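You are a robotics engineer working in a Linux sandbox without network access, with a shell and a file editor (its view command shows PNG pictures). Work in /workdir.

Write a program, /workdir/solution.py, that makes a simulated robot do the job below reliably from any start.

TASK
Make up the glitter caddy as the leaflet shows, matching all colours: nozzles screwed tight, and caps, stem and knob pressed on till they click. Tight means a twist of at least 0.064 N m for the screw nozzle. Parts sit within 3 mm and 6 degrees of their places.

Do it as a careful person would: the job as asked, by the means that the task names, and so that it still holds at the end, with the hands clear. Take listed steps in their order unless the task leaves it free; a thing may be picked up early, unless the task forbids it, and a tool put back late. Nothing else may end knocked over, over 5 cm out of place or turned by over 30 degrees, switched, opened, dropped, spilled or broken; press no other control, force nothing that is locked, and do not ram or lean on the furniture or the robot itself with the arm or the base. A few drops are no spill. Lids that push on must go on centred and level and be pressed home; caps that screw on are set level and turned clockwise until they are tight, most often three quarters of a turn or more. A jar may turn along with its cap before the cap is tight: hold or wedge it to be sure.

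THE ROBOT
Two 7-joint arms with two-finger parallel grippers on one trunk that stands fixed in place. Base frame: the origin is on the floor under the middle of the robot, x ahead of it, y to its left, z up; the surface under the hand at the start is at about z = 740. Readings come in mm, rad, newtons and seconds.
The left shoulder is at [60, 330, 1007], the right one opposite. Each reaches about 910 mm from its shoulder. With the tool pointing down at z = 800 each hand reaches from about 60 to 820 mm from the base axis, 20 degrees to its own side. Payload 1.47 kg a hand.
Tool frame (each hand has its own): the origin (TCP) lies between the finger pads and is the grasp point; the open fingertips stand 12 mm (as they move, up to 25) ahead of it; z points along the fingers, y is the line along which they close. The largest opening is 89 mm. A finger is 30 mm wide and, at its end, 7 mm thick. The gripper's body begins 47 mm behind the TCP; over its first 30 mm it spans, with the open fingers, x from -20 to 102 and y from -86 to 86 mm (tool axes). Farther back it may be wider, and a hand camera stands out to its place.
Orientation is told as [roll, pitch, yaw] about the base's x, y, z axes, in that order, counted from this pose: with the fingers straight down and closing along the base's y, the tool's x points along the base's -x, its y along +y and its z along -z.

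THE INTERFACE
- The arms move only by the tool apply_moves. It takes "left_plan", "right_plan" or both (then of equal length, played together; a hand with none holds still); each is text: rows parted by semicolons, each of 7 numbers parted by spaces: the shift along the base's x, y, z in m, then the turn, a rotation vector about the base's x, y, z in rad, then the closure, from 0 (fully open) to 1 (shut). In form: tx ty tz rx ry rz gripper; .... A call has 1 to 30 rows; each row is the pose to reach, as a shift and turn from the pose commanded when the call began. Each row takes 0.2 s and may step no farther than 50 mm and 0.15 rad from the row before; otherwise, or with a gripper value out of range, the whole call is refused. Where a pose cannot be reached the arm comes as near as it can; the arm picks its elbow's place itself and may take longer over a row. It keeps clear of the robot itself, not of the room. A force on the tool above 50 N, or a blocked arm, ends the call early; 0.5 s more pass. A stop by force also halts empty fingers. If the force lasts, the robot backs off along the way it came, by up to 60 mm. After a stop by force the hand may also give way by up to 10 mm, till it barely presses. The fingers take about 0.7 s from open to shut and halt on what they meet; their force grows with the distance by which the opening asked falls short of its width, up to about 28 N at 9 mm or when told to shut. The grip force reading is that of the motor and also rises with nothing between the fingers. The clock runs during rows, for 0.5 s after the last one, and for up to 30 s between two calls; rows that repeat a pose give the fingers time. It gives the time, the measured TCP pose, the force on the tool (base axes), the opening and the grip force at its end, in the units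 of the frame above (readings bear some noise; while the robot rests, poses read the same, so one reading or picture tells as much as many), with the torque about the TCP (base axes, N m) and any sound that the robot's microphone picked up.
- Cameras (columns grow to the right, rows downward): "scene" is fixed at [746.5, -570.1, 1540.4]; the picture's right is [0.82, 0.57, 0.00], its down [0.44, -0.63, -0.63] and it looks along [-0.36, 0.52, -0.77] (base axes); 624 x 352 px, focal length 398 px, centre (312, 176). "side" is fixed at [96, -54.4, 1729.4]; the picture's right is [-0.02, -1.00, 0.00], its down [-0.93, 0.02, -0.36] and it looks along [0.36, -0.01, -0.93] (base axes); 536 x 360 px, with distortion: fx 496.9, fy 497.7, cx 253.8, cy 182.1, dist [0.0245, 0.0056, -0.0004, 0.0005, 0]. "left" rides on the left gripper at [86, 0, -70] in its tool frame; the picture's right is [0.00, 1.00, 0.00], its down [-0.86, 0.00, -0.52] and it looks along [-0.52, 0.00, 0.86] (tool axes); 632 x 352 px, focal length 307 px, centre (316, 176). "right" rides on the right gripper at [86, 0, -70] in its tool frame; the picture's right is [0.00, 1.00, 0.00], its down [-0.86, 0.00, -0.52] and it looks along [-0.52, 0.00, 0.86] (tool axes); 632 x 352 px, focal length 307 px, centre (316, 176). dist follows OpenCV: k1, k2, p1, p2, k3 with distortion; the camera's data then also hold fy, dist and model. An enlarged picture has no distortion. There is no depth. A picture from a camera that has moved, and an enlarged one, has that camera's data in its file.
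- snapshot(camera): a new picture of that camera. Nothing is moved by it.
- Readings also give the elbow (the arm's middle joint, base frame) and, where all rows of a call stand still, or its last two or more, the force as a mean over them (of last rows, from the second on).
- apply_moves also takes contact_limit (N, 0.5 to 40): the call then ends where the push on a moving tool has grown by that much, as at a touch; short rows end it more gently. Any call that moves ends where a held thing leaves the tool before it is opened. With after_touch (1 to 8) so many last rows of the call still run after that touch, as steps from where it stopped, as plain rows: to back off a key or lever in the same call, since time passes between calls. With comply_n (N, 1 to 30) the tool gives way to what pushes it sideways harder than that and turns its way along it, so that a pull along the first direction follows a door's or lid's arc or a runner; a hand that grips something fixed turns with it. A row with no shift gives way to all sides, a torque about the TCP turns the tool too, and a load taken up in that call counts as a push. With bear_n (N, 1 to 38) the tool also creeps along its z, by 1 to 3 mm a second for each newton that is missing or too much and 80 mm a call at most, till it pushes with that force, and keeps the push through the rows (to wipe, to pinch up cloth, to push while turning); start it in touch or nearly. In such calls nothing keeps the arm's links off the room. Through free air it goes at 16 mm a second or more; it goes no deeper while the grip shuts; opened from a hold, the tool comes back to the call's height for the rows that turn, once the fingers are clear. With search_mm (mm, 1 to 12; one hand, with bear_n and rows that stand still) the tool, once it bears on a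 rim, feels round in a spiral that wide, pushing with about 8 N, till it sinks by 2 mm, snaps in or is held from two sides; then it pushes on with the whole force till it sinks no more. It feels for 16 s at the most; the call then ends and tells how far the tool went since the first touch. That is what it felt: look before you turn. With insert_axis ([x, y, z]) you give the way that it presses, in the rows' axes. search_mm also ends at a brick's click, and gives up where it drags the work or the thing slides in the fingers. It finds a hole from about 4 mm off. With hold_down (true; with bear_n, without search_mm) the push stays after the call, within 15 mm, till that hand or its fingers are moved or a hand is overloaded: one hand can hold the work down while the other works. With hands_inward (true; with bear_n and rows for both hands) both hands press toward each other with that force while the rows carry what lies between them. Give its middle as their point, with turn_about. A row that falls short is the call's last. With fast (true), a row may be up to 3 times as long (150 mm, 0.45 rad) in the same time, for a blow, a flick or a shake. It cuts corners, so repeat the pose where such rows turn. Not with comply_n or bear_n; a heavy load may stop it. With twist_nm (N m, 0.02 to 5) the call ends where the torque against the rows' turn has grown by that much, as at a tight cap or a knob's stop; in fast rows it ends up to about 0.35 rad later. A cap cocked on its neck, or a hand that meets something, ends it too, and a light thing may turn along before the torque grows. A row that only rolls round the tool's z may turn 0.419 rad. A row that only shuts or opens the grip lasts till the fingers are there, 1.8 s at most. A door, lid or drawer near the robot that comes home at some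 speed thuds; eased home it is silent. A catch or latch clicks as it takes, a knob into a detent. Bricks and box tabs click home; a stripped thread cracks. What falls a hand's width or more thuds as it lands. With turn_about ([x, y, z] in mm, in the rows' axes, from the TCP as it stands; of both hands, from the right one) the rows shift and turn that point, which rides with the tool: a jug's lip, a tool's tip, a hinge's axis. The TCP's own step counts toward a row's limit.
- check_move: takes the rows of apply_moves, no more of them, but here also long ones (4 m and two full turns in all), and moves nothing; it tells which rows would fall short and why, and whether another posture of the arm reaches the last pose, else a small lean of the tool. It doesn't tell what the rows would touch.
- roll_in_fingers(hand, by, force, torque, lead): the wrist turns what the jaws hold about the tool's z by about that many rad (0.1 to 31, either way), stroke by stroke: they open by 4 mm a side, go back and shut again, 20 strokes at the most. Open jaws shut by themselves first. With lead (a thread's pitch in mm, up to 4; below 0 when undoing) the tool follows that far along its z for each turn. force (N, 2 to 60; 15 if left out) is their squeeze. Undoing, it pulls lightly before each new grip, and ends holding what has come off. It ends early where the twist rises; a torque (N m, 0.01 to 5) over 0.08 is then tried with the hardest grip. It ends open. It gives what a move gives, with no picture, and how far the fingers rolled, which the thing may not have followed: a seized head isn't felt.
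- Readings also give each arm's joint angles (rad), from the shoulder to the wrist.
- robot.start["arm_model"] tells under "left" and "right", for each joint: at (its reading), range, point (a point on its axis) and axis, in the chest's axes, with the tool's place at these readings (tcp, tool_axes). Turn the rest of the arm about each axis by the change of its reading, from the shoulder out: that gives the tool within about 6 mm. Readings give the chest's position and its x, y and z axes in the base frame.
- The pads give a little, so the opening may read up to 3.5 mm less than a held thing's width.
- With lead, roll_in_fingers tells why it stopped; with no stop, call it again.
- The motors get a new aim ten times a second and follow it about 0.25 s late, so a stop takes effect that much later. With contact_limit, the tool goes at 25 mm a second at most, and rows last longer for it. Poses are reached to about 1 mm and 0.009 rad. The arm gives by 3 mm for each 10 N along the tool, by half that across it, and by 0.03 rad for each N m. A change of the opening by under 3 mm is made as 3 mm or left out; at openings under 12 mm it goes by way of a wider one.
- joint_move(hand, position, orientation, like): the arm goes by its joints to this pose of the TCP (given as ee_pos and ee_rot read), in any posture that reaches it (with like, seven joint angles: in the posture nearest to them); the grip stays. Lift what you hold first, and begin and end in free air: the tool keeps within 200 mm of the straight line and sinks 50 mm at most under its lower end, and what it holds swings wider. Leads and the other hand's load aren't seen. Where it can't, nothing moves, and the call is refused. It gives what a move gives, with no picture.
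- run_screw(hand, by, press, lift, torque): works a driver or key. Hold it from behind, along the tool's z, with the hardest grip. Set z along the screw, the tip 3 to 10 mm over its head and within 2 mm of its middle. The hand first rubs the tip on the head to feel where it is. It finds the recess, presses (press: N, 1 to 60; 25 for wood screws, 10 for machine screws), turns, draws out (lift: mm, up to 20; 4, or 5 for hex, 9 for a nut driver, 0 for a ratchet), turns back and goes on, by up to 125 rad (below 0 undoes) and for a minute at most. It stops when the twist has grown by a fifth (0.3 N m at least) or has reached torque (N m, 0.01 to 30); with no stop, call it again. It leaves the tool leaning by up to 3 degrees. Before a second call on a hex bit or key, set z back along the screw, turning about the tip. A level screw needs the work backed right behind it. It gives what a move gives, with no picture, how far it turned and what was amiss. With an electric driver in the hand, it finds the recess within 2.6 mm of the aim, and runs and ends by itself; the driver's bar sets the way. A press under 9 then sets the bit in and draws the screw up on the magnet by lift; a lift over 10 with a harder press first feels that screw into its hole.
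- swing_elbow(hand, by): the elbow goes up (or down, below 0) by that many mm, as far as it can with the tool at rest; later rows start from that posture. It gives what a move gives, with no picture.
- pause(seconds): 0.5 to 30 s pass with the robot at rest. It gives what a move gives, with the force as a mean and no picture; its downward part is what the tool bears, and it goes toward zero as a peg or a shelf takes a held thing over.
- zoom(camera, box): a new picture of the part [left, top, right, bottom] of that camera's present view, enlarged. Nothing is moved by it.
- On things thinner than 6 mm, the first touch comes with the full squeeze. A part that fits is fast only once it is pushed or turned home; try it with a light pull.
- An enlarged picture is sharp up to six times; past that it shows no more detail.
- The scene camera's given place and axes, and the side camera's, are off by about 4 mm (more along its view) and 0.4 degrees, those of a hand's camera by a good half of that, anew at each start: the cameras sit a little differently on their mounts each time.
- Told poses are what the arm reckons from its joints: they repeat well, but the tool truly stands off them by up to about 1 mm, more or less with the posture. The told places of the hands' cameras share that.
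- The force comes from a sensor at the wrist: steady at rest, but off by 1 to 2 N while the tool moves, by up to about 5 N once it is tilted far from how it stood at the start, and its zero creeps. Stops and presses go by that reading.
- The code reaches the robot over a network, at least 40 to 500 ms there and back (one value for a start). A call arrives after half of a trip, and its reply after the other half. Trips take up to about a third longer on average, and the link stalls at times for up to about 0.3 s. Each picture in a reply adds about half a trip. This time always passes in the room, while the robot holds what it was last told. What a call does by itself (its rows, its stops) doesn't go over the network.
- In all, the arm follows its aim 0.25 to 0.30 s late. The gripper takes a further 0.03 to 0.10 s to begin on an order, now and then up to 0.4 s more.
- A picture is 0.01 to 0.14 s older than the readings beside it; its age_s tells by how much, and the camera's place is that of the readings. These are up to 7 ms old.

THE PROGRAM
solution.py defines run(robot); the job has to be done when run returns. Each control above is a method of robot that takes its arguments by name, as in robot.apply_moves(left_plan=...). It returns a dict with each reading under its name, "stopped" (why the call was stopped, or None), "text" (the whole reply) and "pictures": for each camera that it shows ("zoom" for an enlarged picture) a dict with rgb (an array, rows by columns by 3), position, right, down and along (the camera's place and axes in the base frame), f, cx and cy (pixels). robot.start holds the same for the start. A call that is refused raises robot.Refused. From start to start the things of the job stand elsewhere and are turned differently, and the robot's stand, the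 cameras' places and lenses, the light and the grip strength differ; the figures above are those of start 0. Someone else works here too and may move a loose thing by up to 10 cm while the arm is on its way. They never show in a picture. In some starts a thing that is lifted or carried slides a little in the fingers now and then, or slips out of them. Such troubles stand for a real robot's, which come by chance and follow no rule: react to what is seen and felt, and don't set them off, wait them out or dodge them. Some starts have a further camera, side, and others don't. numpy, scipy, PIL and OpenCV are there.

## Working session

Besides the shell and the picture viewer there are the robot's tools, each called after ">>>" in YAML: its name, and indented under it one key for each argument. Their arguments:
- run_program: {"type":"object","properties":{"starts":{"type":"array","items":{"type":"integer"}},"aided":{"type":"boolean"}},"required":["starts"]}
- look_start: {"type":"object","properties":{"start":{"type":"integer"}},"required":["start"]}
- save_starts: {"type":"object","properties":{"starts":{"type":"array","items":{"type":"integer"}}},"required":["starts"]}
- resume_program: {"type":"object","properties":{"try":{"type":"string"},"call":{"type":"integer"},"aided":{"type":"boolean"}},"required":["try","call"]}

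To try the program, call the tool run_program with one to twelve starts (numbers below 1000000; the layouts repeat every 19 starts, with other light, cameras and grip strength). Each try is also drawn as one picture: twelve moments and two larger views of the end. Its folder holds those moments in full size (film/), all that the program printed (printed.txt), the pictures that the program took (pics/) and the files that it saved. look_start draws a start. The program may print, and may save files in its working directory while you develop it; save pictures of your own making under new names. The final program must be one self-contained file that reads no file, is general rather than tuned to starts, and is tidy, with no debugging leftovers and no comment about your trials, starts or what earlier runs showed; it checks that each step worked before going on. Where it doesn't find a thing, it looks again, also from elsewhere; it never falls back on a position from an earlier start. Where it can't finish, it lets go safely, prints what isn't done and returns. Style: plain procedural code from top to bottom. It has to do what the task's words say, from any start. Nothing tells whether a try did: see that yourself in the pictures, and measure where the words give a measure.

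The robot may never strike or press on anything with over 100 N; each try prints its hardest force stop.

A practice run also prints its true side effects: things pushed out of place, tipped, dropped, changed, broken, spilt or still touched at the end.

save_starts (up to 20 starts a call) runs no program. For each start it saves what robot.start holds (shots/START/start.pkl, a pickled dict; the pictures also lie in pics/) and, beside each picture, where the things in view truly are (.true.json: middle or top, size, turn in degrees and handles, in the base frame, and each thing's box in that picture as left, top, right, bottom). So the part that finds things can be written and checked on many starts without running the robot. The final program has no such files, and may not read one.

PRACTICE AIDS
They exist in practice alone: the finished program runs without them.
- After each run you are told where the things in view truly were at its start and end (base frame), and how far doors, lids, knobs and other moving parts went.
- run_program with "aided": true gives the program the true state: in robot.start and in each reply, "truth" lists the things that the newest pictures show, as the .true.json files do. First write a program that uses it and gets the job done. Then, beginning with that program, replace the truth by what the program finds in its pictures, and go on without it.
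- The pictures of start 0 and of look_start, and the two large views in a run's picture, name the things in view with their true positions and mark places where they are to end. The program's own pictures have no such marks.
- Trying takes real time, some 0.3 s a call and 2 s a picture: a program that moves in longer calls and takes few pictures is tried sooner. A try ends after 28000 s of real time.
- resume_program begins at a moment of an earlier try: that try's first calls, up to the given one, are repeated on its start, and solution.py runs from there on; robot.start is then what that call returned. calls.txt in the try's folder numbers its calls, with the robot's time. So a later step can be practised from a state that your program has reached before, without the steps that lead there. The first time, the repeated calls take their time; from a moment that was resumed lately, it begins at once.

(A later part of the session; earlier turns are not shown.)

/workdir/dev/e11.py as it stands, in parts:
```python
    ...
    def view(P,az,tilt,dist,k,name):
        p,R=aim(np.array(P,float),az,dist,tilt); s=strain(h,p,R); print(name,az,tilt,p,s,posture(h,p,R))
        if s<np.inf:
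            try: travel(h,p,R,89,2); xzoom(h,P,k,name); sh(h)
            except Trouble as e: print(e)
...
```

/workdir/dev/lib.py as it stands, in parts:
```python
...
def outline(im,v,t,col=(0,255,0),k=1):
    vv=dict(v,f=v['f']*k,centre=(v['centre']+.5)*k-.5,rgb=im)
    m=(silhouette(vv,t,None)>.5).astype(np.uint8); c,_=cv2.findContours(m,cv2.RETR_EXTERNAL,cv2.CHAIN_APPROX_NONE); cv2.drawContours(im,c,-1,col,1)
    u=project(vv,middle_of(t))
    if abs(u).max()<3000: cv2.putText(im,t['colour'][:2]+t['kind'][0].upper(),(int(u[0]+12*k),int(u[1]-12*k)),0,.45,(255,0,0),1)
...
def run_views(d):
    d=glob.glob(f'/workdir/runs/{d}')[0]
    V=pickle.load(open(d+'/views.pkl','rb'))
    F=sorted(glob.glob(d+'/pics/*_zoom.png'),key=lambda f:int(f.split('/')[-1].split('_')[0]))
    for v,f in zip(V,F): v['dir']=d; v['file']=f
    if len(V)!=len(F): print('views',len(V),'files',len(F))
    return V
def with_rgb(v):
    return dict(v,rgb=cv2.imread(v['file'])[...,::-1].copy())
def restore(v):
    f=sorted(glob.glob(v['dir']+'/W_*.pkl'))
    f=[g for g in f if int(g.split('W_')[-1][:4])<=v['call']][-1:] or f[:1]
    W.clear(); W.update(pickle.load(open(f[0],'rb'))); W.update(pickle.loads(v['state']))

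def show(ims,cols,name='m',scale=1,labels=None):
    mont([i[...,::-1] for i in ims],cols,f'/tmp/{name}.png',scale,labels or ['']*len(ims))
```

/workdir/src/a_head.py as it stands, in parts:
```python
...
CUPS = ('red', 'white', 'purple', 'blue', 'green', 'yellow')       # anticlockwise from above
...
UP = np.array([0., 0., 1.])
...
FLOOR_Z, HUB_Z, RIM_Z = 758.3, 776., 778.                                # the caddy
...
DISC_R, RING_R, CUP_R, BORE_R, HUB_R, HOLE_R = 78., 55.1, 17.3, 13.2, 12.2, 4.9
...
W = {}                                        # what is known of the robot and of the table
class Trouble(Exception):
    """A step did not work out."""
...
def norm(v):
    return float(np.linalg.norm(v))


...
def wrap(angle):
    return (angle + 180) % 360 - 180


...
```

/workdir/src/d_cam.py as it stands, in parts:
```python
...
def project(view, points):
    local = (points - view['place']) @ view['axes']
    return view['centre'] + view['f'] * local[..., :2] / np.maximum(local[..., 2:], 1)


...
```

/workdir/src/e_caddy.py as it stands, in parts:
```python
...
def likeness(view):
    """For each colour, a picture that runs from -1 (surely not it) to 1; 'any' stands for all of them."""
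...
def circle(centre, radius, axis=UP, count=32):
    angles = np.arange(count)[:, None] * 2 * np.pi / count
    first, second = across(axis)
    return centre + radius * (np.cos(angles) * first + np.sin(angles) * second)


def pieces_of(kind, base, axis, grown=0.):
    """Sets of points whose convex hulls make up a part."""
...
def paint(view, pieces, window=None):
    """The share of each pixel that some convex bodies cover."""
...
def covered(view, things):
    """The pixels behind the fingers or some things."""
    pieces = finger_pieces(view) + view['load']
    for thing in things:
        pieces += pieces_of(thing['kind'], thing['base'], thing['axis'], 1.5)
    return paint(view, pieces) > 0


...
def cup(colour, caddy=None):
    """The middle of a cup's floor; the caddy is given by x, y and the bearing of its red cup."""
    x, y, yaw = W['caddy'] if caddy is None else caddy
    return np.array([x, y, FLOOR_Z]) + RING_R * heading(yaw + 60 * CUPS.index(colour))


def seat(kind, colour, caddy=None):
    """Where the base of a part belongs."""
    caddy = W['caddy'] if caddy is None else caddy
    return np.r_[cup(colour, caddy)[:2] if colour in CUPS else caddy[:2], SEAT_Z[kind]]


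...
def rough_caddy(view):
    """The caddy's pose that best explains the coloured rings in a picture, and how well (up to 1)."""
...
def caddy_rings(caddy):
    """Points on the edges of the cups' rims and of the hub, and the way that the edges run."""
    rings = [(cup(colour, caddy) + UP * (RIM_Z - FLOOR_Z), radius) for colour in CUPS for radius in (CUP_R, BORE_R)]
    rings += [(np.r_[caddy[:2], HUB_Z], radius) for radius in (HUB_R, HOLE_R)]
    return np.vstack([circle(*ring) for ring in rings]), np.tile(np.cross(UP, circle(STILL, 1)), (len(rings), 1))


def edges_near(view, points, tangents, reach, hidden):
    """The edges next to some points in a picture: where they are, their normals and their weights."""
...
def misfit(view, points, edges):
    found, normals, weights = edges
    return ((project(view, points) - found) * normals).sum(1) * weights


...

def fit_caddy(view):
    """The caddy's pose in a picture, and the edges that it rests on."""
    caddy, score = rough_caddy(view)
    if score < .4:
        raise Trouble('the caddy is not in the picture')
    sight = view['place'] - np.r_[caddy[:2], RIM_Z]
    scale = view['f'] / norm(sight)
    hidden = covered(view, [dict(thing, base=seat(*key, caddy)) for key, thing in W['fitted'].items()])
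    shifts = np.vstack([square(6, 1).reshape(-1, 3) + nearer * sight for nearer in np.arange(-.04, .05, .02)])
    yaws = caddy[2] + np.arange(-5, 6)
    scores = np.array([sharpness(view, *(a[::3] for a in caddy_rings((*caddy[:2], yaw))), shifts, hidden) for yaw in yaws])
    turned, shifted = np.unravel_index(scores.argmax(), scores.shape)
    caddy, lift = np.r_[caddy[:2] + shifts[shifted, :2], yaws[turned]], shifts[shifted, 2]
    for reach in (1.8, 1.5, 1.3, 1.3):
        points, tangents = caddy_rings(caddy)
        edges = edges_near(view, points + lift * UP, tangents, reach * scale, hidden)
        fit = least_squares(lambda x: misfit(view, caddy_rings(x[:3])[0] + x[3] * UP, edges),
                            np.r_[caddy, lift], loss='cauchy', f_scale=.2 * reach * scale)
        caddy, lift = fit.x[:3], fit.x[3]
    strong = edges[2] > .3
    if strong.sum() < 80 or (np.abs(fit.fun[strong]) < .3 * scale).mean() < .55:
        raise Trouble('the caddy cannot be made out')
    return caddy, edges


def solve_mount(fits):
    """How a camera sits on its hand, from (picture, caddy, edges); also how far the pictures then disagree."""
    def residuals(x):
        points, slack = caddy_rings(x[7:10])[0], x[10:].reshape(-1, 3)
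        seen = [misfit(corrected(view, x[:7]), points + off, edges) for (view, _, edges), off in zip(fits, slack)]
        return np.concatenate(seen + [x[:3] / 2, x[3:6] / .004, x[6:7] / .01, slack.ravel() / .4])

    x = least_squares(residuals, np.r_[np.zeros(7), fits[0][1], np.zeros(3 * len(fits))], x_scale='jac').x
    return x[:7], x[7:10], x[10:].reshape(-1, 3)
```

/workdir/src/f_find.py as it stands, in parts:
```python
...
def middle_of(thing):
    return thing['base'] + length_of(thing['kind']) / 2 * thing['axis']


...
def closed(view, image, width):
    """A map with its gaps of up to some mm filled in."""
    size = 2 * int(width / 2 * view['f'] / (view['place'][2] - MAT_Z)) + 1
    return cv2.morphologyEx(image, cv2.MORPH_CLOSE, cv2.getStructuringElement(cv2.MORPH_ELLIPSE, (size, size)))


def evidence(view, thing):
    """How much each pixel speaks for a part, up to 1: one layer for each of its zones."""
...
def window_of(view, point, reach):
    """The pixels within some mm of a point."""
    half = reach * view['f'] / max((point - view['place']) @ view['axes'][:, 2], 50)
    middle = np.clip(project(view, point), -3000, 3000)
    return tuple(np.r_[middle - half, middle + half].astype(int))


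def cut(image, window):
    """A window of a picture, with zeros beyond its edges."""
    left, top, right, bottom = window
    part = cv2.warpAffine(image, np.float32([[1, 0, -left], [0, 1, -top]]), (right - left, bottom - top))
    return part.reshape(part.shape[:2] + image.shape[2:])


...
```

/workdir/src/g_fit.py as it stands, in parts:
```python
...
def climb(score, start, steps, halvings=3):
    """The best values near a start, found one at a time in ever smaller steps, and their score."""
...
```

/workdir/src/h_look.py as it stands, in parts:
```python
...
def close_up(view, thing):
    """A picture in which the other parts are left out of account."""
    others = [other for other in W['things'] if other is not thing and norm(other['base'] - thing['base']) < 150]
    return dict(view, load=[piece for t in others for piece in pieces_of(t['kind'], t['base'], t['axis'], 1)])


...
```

View /tmp/m.png

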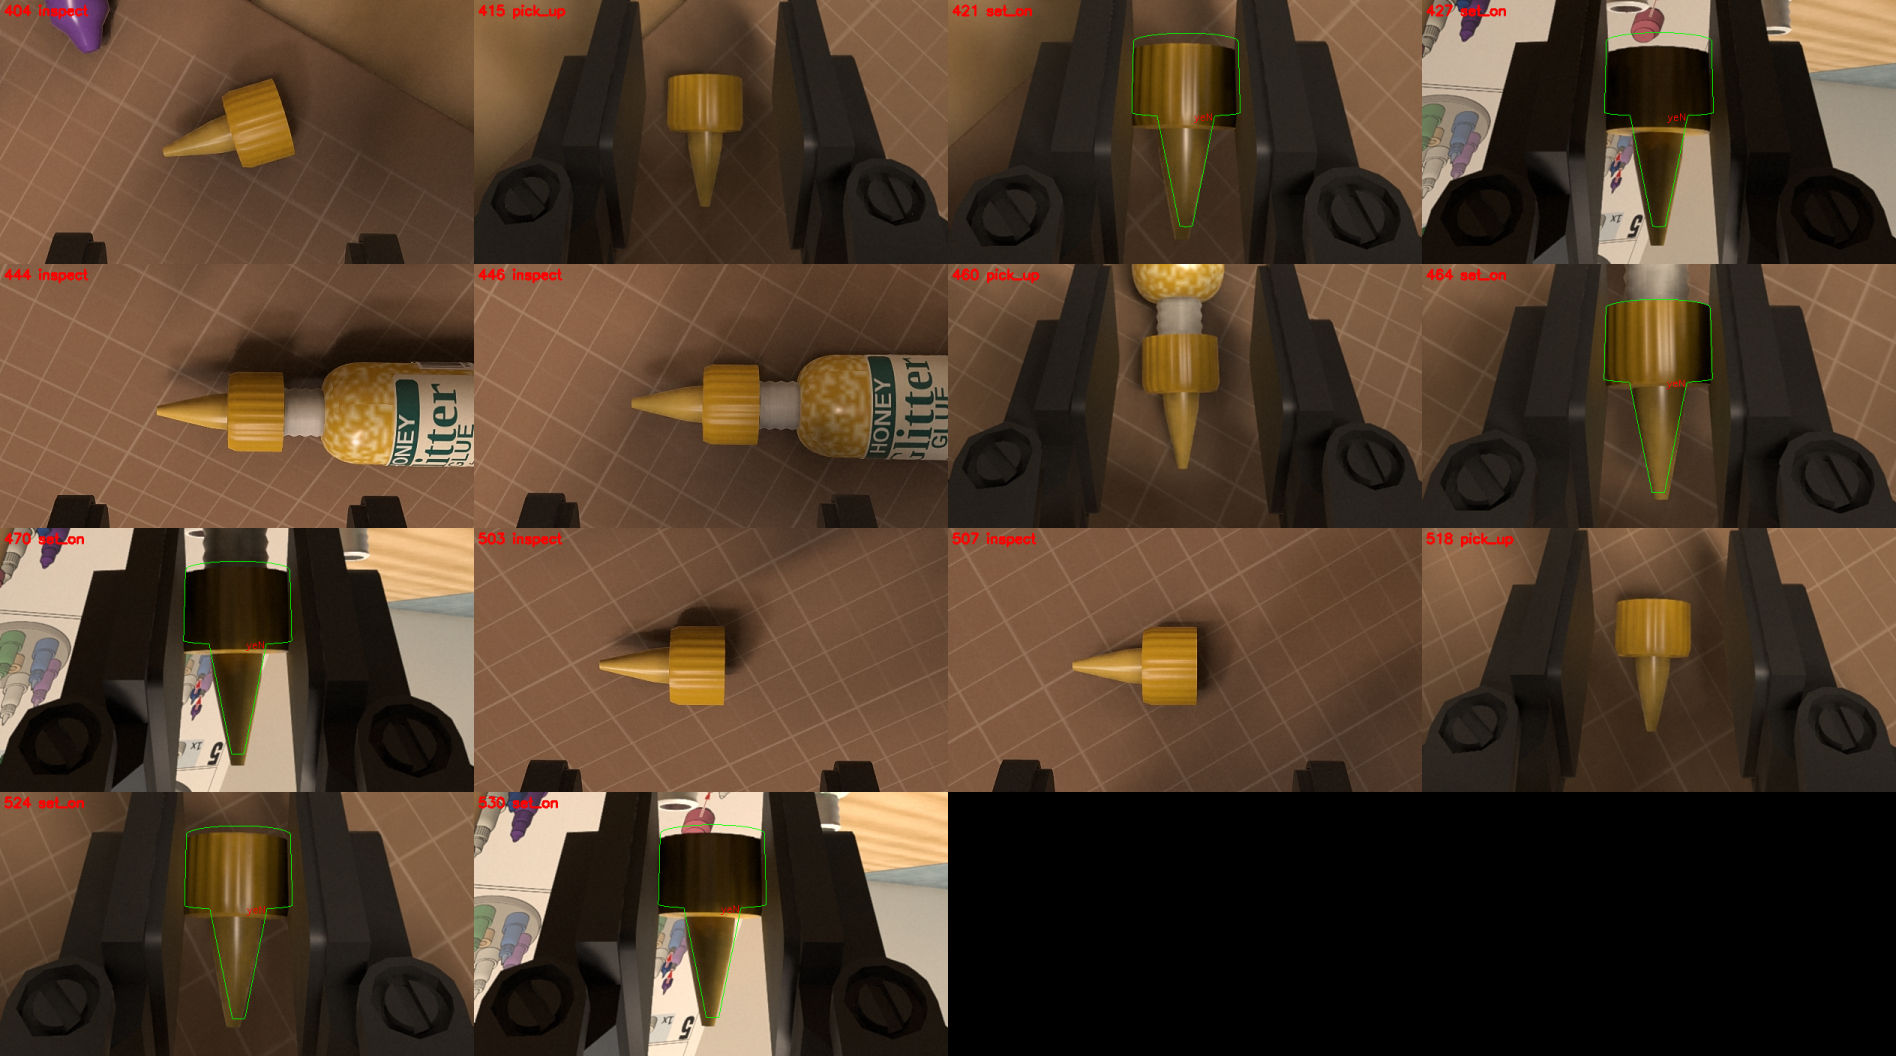

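```bash
cd /workdir; python - <<'E'
import re,numpy as np
for s in (60,61,62,63):
    L=open(f'runs/025_start{s}/trace.txt').read().split('\n'); cur=''; out=[]
    print(s)
    for l in L:
        if ' fit ' in l: cur=l.split(' fit ')[1]
        m=re.search(r'#(\d+)\s+held \[([^\]]*)\] \[\(\'\w+\', \[([^\]]*)\], ([-\d.]+), (\d+)',l)
        if m:
            a=np.array(m[2].split(),float); b=np.array(m[3].split(','),float); out.append(f"{cur[:9]}#{m[1]} {np.round(b-a,1).tolist()} t{m[5]}")
    for i in range(0,len(out),4): print('  ',' | '.join(out[i:i+4]))
E
for s in 61 62 63; do echo == $s; grep -n '!!\| fit \|survey' runs/025_start$s/trace.txt | cut -c1-150; done
```

```text
60
   bottle gr#79 [0.2, -0.2, 0.0] t0 | bottle gr#83 [0.4, 0.0, 0.1] t0 | bottle ye#109 [-0.4, -0.6, -0.5] t0 | bottle ye#113 [-0.4, 0.0, 0.6] t0
   bottle re#161 [-1.1, -0.3, 0.0] t90 | bottle re#167 [-1.5, -0.8, 0.6] t0 | bottle wh#195 [0.7, -0.4, 0.5] t1 | bottle wh#199 [0.2, -0.1, 0.6] t1
   bottle pu#227 [-0.8, -1.2, -0.4] t0 | bottle pu#231 [-1.1, -0.6, -0.1] t0 | bottle bl#270 [-0.4, 0.1, 0.5] t90 | bottle bl#274 [-0.3, -1.0, 0.9] t0
   nozzle gr#306 [-1.0, 0.1, 0.6] t90 | nozzle gr#311 [-0.6, -0.7, 0.6] t1 | nozzle ye#421 [-0.1, 1.5, -0.2] t90 | nozzle ye#427 [-1.1, -0.6, 3.1] t3
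   nozzle ye#464 [0.6, 0.7, 3.6] t90 | nozzle ye#470 [-3.2, -2.0, 1.9] t1 | nozzle ye#524 [-0.6, 0.2, -0.4] t90 | nozzle ye#530 [-0.1, 0.0, 1.6] t1
   nozzle re#637 [-0.7, -0.6, 0.2] t90 | nozzle re#643 [-1.1, -0.9, 0.3] t1 | nozzle pu#883 [0.4, 0.5, -0.7] t90 | nozzle pu#887 [0.1, 0.1, 0.0] t1
   nozzle bl#1049 [0.4, 0.1, -0.3] t90 | nozzle bl#1053 [-0.3, 0.2, -0.1] t1 | cap green#1159 [-0.3, -0.7, -0.3] t91 | cap green#1165 [1.2, -0.3, 0.5] t1
   cap yello#1225 [-0.1, -0.2, 0.0] t90 | cap yello#1231 [-0.2, 0.0, 0.1] t0 | cap red#1291 [0.5, -0.6, 0.4] t90 | cap red#1295 [-0.5, -0.3, 0.7] t0
   cap blue#1475 [-0.8, -1.4, -0.6] t90 | cap blue#1481 [-1.0, -1.9, 1.4] t0
61
   bottle gr#81 [-0.4, 0.4, 0.5] t0 | bottle gr#85 [-0.1, 0.0, 0.1] t0 | bottle ye#108 [0.0, 0.0, 0.1] t0 | bottle ye#112 [-0.4, 0.7, 0.2] t0
   bottle re#160 [0.3, 0.2, -0.5] t90 | bottle re#166 [-0.2, -1.0, -1.9] t1 | bottle wh#210 [-0.7, -0.5, -0.1] t1 | bottle wh#214 [-0.9, -0.8, 0.2] t1
   bottle pu#244 [-0.1, 0.4, -0.2] t0 | bottle pu#248 [0.7, 0.6, -0.1] t0 | bottle bl#274 [-0.8, 0.6, 0.3] t0 | bottle bl#278 [-0.7, 0.5, 0.3] t0
   nozzle gr#303 [-0.1, 0.0, 0.0] t90 | nozzle gr#309 [-0.3, -0.6, 0.0] t0 | nozzle ye#483 [0.0, 1.1, 0.0] t90 | nozzle ye#488 [0.4, 1.1, -0.3] t1
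   nozzle re#655 [-0.9, 0.3, -0.4] t90 | nozzle re#661 [-0.9, -0.5, -0.3] t0
62
   bottle gr#81 [-0.3, 0.1, 0.2] t0 | bottle gr#85 [-0.1, -0.2, -0.4] t0 | bottle ye#113 [0.9, 0.4, -0.4] t0 | bottle ye#117 [1.1, 0.4, -0.1] t0
   bottle re#164 [0.1, -0.4, 0.2] t90 | bottle re#170 [0.0, -0.4, -0.5] t0 | bottle wh#193 [-0.3, -0.9, 0.3] t0 | bottle wh#197 [0.4, -1.2, -0.2] t0
   bottle pu#247 [0.0, -0.1, 0.3] t90 | bottle pu#253 [0.3, 0.3, -0.1] t1 | bottle bl#272 [0.3, 0.7, 0.0] t0 | bottle bl#276 [0.8, -0.1, 0.1] t0
   nozzle gr#323 [0.9, 0.4, 0.2] t90 | nozzle gr#327 [1.2, 0.6, 0.4] t1 | nozzle ye#497 [-0.3, 0.1, -0.7] t90 | nozzle ye#503 [-0.8, -1.0, 0.1] t1
   nozzle re#649 [-0.2, -0.4, -0.5] t90 | nozzle re#655 [0.0, 0.0, -0.5] t1
63
   bottle gr#78 [0.3, -0.8, 0.3] t1 | bottle gr#82 [0.2, -0.5, -0.2] t1 | bottle ye#109 [0.1, -0.5, 0.5] t0 | bottle ye#113 [0.0, -1.3, -0.2] t0
   bottle re#136 [0.4, -1.2, 0.1] t0 | bottle re#140 [0.5, -1.1, 0.4] t0 | bottle wh#158 [0.2, -0.5, -0.5] t0 | bottle wh#162 [1.4, -0.3, 0.5] t0
   bottle pu#190 [0.3, -1.1, 0.1] t0 | bottle pu#194 [-0.8, -0.9, -0.2] t0 | bottle bl#216 [-0.4, -1.1, 0.4] t0 | bottle bl#220 [-0.3, -0.3, -0.6] t0
   nozzle gr#249 [0.4, 0.0, -0.2] t90 | nozzle gr#255 [-0.4, -0.4, -0.7] t0 | nozzle ye#395 [0.5, -1.2, -0.5] t90 | nozzle ye#401 [-0.8, -1.3, -0.8] t1
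   nozzle re#571 [-0.4, 0.6, 0.0] t90 | nozzle re#575 [0.2, -1.3, -1.7] t0
== 61
5:   57.7 #37   survey
7:   80.8 #58   fit bottle green
20:  146.0 #90   fit bottle yellow
33:  186.9 #117  fit bottle red
62:  292.2 #190  fit bottle white
75:  332.3 #219  fit bottle purple
88:  385.1 #253  fit bottle blue
101:  429.0 #283  fit nozzle green
174:  622.9 #407  fit nozzle yellow
189:  705.6 #460    !! check_caddy the caddy cannot be made out
216:  795.5 #519    !! screw_tight the yellow nozzle sits askew
227:  827.3 #538    !! screw_tight the yellow nozzle sits askew
268:  934.7 #602  fit nozzle red
305: 1093.8 #704    !! screw_tight the red nozzle sits askew
315: 1112.9 #718    !! screw_tight the red nozzle sits askew
323: 1143.1 #738     !! check_caddy the caddy cannot be made out
365: 1257.3 #804  fit nozzle white
369: 1276.7 #818    !! pick_up the white nozzle has moved
374: 1294.1 #831    !! pick_up the white nozzle has moved
381: 1327.1 #853    !! pick_up the arm fell short
386: 1347.9 #868    !! pick_up the white nozzle has moved
391: 1366.4 #882    !! pick_up the white nozzle has moved
396: 1381.2 #893    !! pick_up the white nozzle has moved
401: 1398.2 #906    !! pick_up the white nozzle has moved
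410: 1446.3 #938    !! pick_up the arm fell short
411: 1446.3 #938   !! fit the white nozzle could not be fitted
== 62
5:   59.1 #37   survey
7:   83.9 #58   fit bottle green
20:  152.3 #90   fit bottle yellow
33:  203.1 #122  fit bottle red
54:  285.4 #174  fit bottle white
67:  328.2 #202  fit bottle purple
88:  420.9 #258  fit bottle blue
101:  456.7 #281  fit nozzle green
138:  583.2 #359    !! screw_tight the green nozzle sits askew
148:  607.4 #375    !! screw_tight the green nozzle sits askew
158:  629.2 #391    !! screw_tight the green nozzle sits askew
196:  730.8 #451  fit nozzle yellow
294: 1010.1 #625  fit nozzle red
355: 1199.0 #739  fit nozzle white
359: 1220.0 #753    !! pick_up the white nozzle has moved
364: 1238.0 #765    !! pick_up the white nozzle has moved
369: 1257.1 #778    !! pick_up the white nozzle has moved
374: 1276.9 #791    !! pick_up the white nozzle has moved
379: 1296.9 #805    !! pick_up the white nozzle has moved
384: 1315.2 #817    !! pick_up the white nozzle has moved
389: 1335.1 #831    !! pick_up the white nozzle has moved
394: 1352.7 #843    !! pick_up the white nozzle has moved
395: 1352.7 #843   !! fit the white nozzle could not be fitted
== 63
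5:   55.9 #36   survey
7:   82.1 #58   fit bottle green
20:  143.7 #87   fit bottle yellow
33:  188.8 #118  fit bottle red
46:  229.0 #144  fit bottle white
59:  260.0 #167  fit bottle purple
72:  309.0 #198  fit bottle blue
85:  344.4 #225  fit nozzle green
175:  568.8 #373  fit nozzle yellow
200:  652.6 #424    !! screw_tight the yellow nozzle sits askew
214:  689.2 #445    !! screw_tight the yellow nozzle sits askew
279:  827.3 #537  fit nozzle red
343: 1029.6 #658  fit nozzle white
347: 1049.2 #672    !! pick_up the white nozzle has moved
352: 1063.6 #683    !! pick_up the white nozzle has moved
357: 1078.0 #694    !! pick_up the white nozzle has moved
362: 1093.5 #706    !! pick_up the white nozzle has moved
367: 1108.3 #717    !! pick_up the white nozzle has moved
372: 1122.8 #728    !! pick_up the white nozzle has moved
377: 1137.0 #739    !! pick_up the white nozzle has moved
382: 1151.7 #750    !! pick_up the white nozzle has moved
383: 1151.7 #750   !! fit the white nozzle could not be fitted
```

```bash
cd /workdir/dev; cat > t21.py <<'E'
from lib import *
import time
bad=[]
for s in sys.argv[1:]:
  V=run_views(f'025_start{s}'); n=0; errs=[]
  for v in V:
    if v['ctx'][-1]!='check_caddy' or (s=='60' and v['call']>1560): continue
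    restore(v); v=with_rgb(v)
    T=[t for t in v['truth'] if 'caddy' in t['name']][0]
    rc,sc=rough_caddy(v); n+=1
    try: c,e=fit_caddy(v); err=np.r_[c[:2]-T['centre'][:2],wrap(c[2]-T['yaw']-60)]
    except Trouble as t: c=None; err=str(t)
    if c is None or abs(err[2])>1.2 or norm(err[:2])>2:
        print(s,v['call'],len(W['fitted']),'rough',np.r_[np.array(rc[:2])-T['centre'][:2],wrap(rc[2]-T['yaw']-60)],'%.2f'%sc,err)
        im=v['rgb'].copy()
        for u in project(v,caddy_rings((*T['centre'][:2],T['yaw']+60))[0]): cv2.circle(im,tuple(u.round().astype(int)),1,(0,255,0),-1)
        bad.append(im)
  print(s,n)
show(bad[:20],4,scale=.8)
E
python t21.py 60 61 62 63
```

```text
60 290 6 rough [0.48 0.91 0.  ] 0.66 the caddy cannot be made out
60 321 7 rough [ 0.37 -0.03  0.  ] 0.64 [0.57 0.33 4.42]
60 451 7 rough [ 1.72 -0.1  -1.  ] 0.62 the caddy cannot be made out
60 758 9 rough [0.69 0.5  1.  ] 0.61 the caddy cannot be made out
60 897 11 rough [ 0.83 -0.79 -1.  ] 0.71 the caddy cannot be made out
60 1030 11 rough [-1.15 -2.12 -1.  ] 0.70 the caddy cannot be made out
60 1062 12 rough [ 1.08 -1.18 -1.  ] 0.76 [ 0.57 -0.39  3.86]
60 1540 19 rough [0.07 0.49 1.  ] 0.75 the caddy cannot be made out
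60 1544 19 rough [ 0.84 -0.01  1.  ] 0.76 the caddy cannot be made out
60 1549 19 rough [ 0.67 -0.26  1.  ] 0.71 the caddy cannot be made out
60 1554 19 rough [ 1.19 -0.46  1.  ] 0.74 the caddy cannot be made out
60 42
61 443 7 rough [-0.99  0.14  0.  ] 0.66 the caddy cannot be made out
61 448 7 rough [ 0.09 -0.32  0.  ] 0.64 the caddy cannot be made out
61 453 7 rough [0.56 0.25 0.  ] 0.66 the caddy cannot be made out
61 458 7 rough [ 0.23 -0.17  0.  ] 0.63 the caddy cannot be made out
61 498 8 rough [-0.15 -0.86  0.  ] 0.70 the caddy cannot be made out
61 522 8 rough [-0.59  0.29  0.  ] 0.62 the caddy cannot be made out
61 527 8 rough [-0.78 -0.53  0.  ] 0.67 [-0.13 -0.06  4.18]
61 641 8 rough [-0.2   0.05  0.  ] 0.69 the caddy cannot be made out
61 671 9 rough [-0.88  0.08  0.  ] 0.63 the caddy cannot be made out
61 676 9 rough [-1.39  0.11  0.  ] 0.70 the caddy cannot be made out
61 681 9 rough [-0.7  -0.95  0.  ] 0.75 the caddy cannot be made out
61 721 9 rough [-0.25  0.33  0.  ] 0.63 the caddy cannot be made out
61 726 9 rough [ 0.38 -1.25  0.  ] 0.71 the caddy cannot be made out
61 731 9 rough [-0.24 -0.4   0.  ] 0.74 the caddy cannot be made out
61 736 9 rough [-1.11 -1.    0.  ] 0.70 the caddy cannot be made out
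61 741 9 rough [-0.69 -0.98  0.  ] 0.73 the caddy cannot be made out
61 845 9 rough [-0.26  0.5   0.  ] 0.71 the caddy cannot be made out
61 849 9 rough [ 0.55 -0.51  0.  ] 0.73 [-0.21 -0.13  4.88]
61 920 9 rough [ 0.24 -0.81  0.  ] 0.70 the caddy cannot be made out
61 924 9 rough [-0.13 -0.85  0.  ] 0.74 the caddy cannot be made out
61 929 9 rough [0.48 0.48 0.  ] 0.73 the caddy cannot be made out
61 934 9 rough [ 0.14 -0.39  0.  ] 0.72 [-0.05 -0.1   4.85]
61 37
62 334 7 rough [-2.02  1.27  0.  ] 0.60 [-1.05  0.38  4.65]
62 380 7 rough [-0.74  0.9   0.  ] 0.58 [-1.61 -0.11  4.89]
62 15
63 546 8 rough [-1.71  0.92  0.  ] 0.62 the caddy cannot be made out
63 550 8 rough [-1.35  1.49  0.  ] 0.62 the caddy cannot be made out
63 555 8 rough [-1.17 -0.34  0.  ] 0.65 the caddy cannot be made out
63 17
```

View /tmp/m.png

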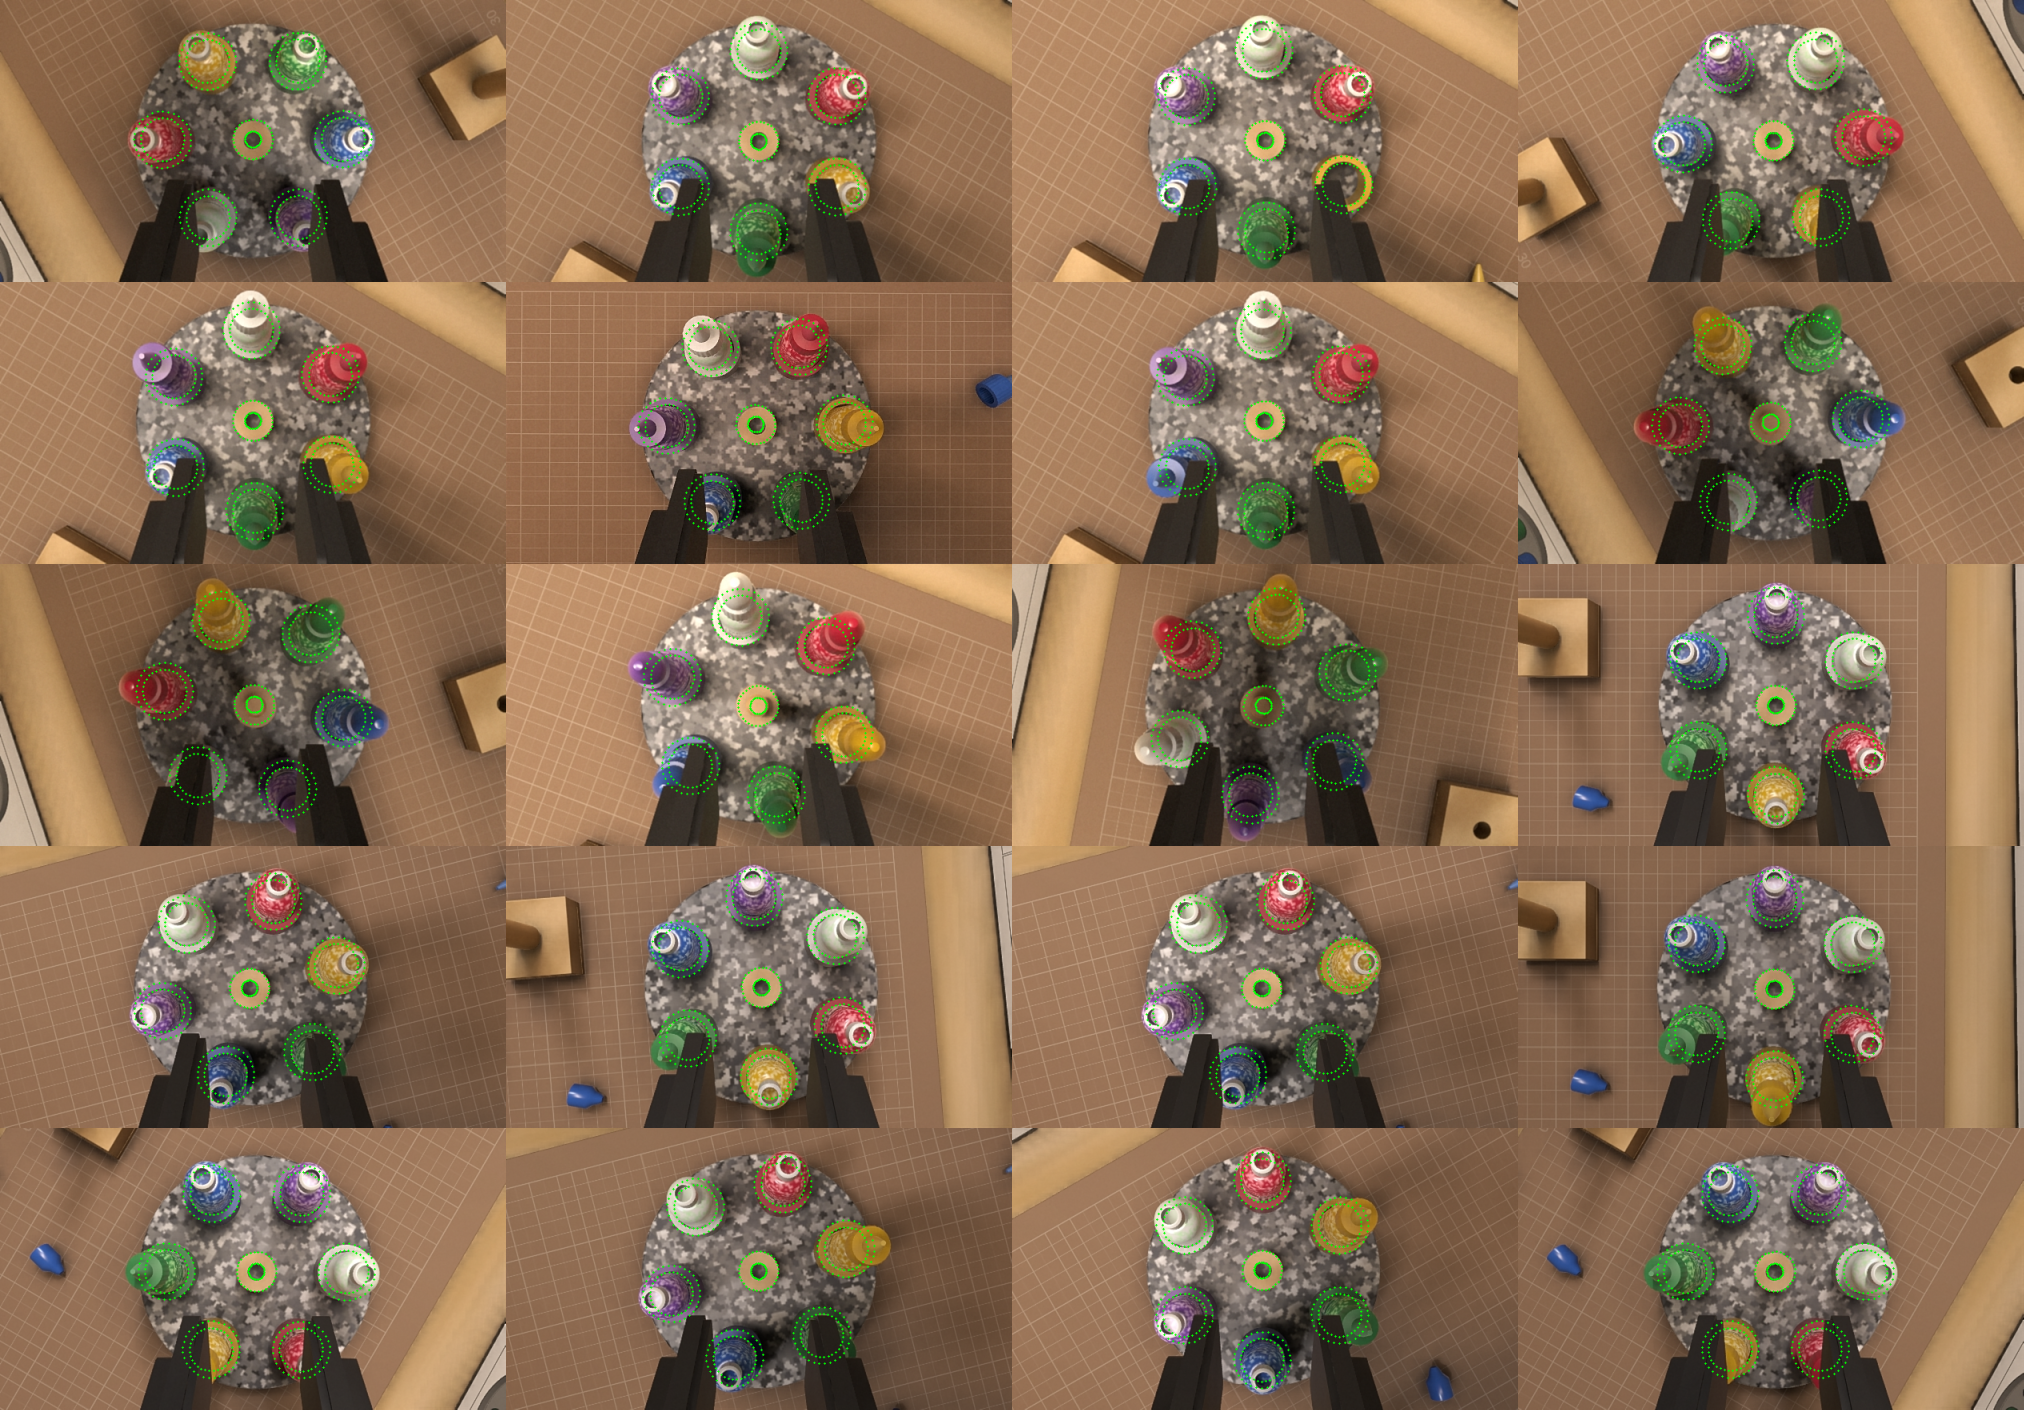

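```bash
cd /workdir/dev; python - <<'E'
s=open('../src/e_caddy.py').read()
a=s.index('def fit_caddy(view):'); b=s.index('def solve_mount')
s=s[:a]+'''def cup_pieces(colour, caddy):
    """Convex bodies that make up a cup and what stands in it."""
    floor = cup(colour, caddy)
    pieces = [np.vstack([circle(np.r_[floor[:2], z], CUP_R) for z in (FLOOR_Z, RIM_Z)])]
    for thing in W['fitted'].values():
        if thing['colour'] == colour:
            pieces += pieces_of(thing['kind'], np.r_[floor[:2], thing['base'][2]], UP)
    return pieces


def fit_caddy(view):
    """The caddy's pose in a picture, first by its colours and then by its edges; and those edges."""
    caddy, score = rough_caddy(view)
    if score < .4:
        raise Trouble('the caddy is not in the picture')
    sight, free = view['place'] - np.r_[caddy[:2], RIM_Z], ~covered(view, [])
    windows = {colour: window_of(view, cup(colour, caddy) + 45 * UP, 40) for colour in CUPS if colour != 'white'}
    seen = {colour: cut(closed(view, likeness(view)[colour], 3) * free, window) for colour, window in windows.items()}

    def coloured(x):
        return sum((paint(view, [piece + x[3] * sight for piece in cup_pieces(colour, x[:3])], window) * seen[colour]).sum()
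                   for colour, window in windows.items())

    x = climb(coloured, [*caddy, 0], np.diag([1, 1, 1, .02]), 2)[0]
    caddy, lift, scale = x[:3] + x[3] * sight * [1, 1, 0], x[3] * sight[2], view['f'] / norm(sight)
    hidden = covered(view, [dict(thing, base=seat(*key, caddy)) for key, thing in W['fitted'].items()])
    for reach in (1.5, 1.3, 1.3):
        points, tangents = caddy_rings(caddy)
        edges = edges_near(view, points + lift * UP, tangents, reach * scale, hidden)
        fit = least_squares(lambda x: misfit(view, caddy_rings(x[:3])[0] + x[3] * UP, edges),
                            np.r_[caddy, lift], loss='cauchy', f_scale=.2 * reach * scale)
        caddy, lift = fit.x[:3], fit.x[3]
    strong = edges[2] > .3
    global DBG; DBG = x, np.r_[x[:3] + x[3] * sight * [1, 1, 0], x[3] * sight[2]], fit.x, strong.sum(), (np.abs(fit.fun[strong]) < .3 * scale).mean()
    return caddy, edges


'''+s[b:]
open('../src/e_caddy.py','w').write(s)
E
cat > t21.py <<'E'
from lib import *
import lib,time
for s in sys.argv[1:]:
  V=run_views(f'025_start{s}'); n=0; E=[]
  for v in V:
    if v['ctx'][-1]!='check_caddy' or (s=='60' and v['call']>1560): continue
    restore(v); v=with_rgb(v)
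    T=[t for t in v['truth'] if 'caddy' in t['name']][0]; t=np.r_[T['centre'][:2],T['yaw']+60,0]
    t0=time.time(); c,e=fit_caddy(v); D=lib.DBG
    f=lambda x: wrap(x-t)
    E.append(np.r_[f(D[1]),f(D[2]),D[1]-D[2],D[3],D[4],time.time()-t0,len(W['fitted']),v['hand']=='left',v['call']])
  E=np.array(E); print(s,len(E)); print(' mean',E[:,:15].mean(0)); print(' std ',E[:,:15].std(0)); print(' max ',abs(E[:,:15]).max(0)); print(' min',E[:,12:14].min(0))
  for e in E:
    if abs(e[8:11]).max()>.8 or abs(e[6])>1: print('   ',e)
E
python t21.py 60 61 > /tmp/a & python t21.py 62 63; wait; cat /tmp/a
cat > t22.py <<'E'
from lib import *
ims=[]
for s in (60,61,62,63):
  V=run_views(f'025_start{s}'); k=0
  for v in V:
    if v['ctx'][-1]!='pick_up': continue
    restore(v); t=min(W['things'],key=lambda t:norm(middle_of(t)-v['point']))
    if t['colour']!='white' or t['kind']=='bottle' or k>=2: continue
    k+=1; v=with_rgb(v); im=v['rgb'].copy(); outline(im,v,t); ims.append(im)
    ims.append(np.dstack([((evidence(close_up(v,t),t)[...,0]+1)*127).clip(0,255).astype(np.uint8)]*3))
show(ims,4,scale=.7)
E
python t22.py
```

```text
62 15
 mean [ -0.79   0.47  -0.02  -1.68  -0.61   0.35  -0.01  -0.56  -0.17   0.13  -0.    -1.12 186.33   0.91   0.28]
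 std  [  0.63   0.25   0.38   1.3    0.63   0.33   0.37   0.51   0.09   0.17   0.06   1.   111.28   0.05   0.04]
 max  [  1.94   0.76   0.5    3.62   1.68   0.81   0.61   1.29   0.34   0.35   0.17   2.34 448.     0.96   0.35]
 min [110.     0.78]
63 17
 mean [ -0.32   0.43   0.44  -2.13  -0.14   0.54   0.47  -0.65  -0.18  -0.11  -0.03  -1.48 178.71   0.88   0.31]
 std  [  0.56   0.4    0.26   1.35   0.56   0.41   0.26   0.41   0.11   0.19   0.09   1.28 105.11   0.07   0.06]
 max  [  0.96   1.13   0.75   4.85   0.91   1.27   0.81   1.62   0.38   0.46   0.21   3.98 448.     0.95   0.41]
 min [113.     0.75]
60 42
 mean [  0.12   0.28  -0.21  -1.89   0.27   0.19  -0.14  -0.93  -0.16   0.09  -0.07  -0.95 133.55   0.81   0.34]
 std  [ 0.66  0.44  0.19  0.91  0.65  0.41  0.2   0.37  0.11  0.15  0.13  0.93 77.16  0.08  0.06]
 max  [  1.28   1.21   0.5    3.6    1.1    0.99   0.55   1.62   0.42   0.36   0.35   2.78 448.     0.96   0.46]
 min [46.    0.66]
61 37
 mean [ -0.56  -0.44  -0.11  -1.43  -0.3   -0.35  -0.04  -0.88  -0.26  -0.09  -0.07  -0.55 145.35   0.76   0.29]
 std  [ 0.21  0.27  0.24  0.78  0.18  0.21  0.22  0.38  0.11  0.17  0.07  0.74 77.82  0.07  0.03]
 max  [  0.95   1.2    0.5    2.41   0.7    0.84   0.37   1.4    0.49   0.38   0.18   2.3  448.     0.92   0.36]
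 min [110.     0.68]
```

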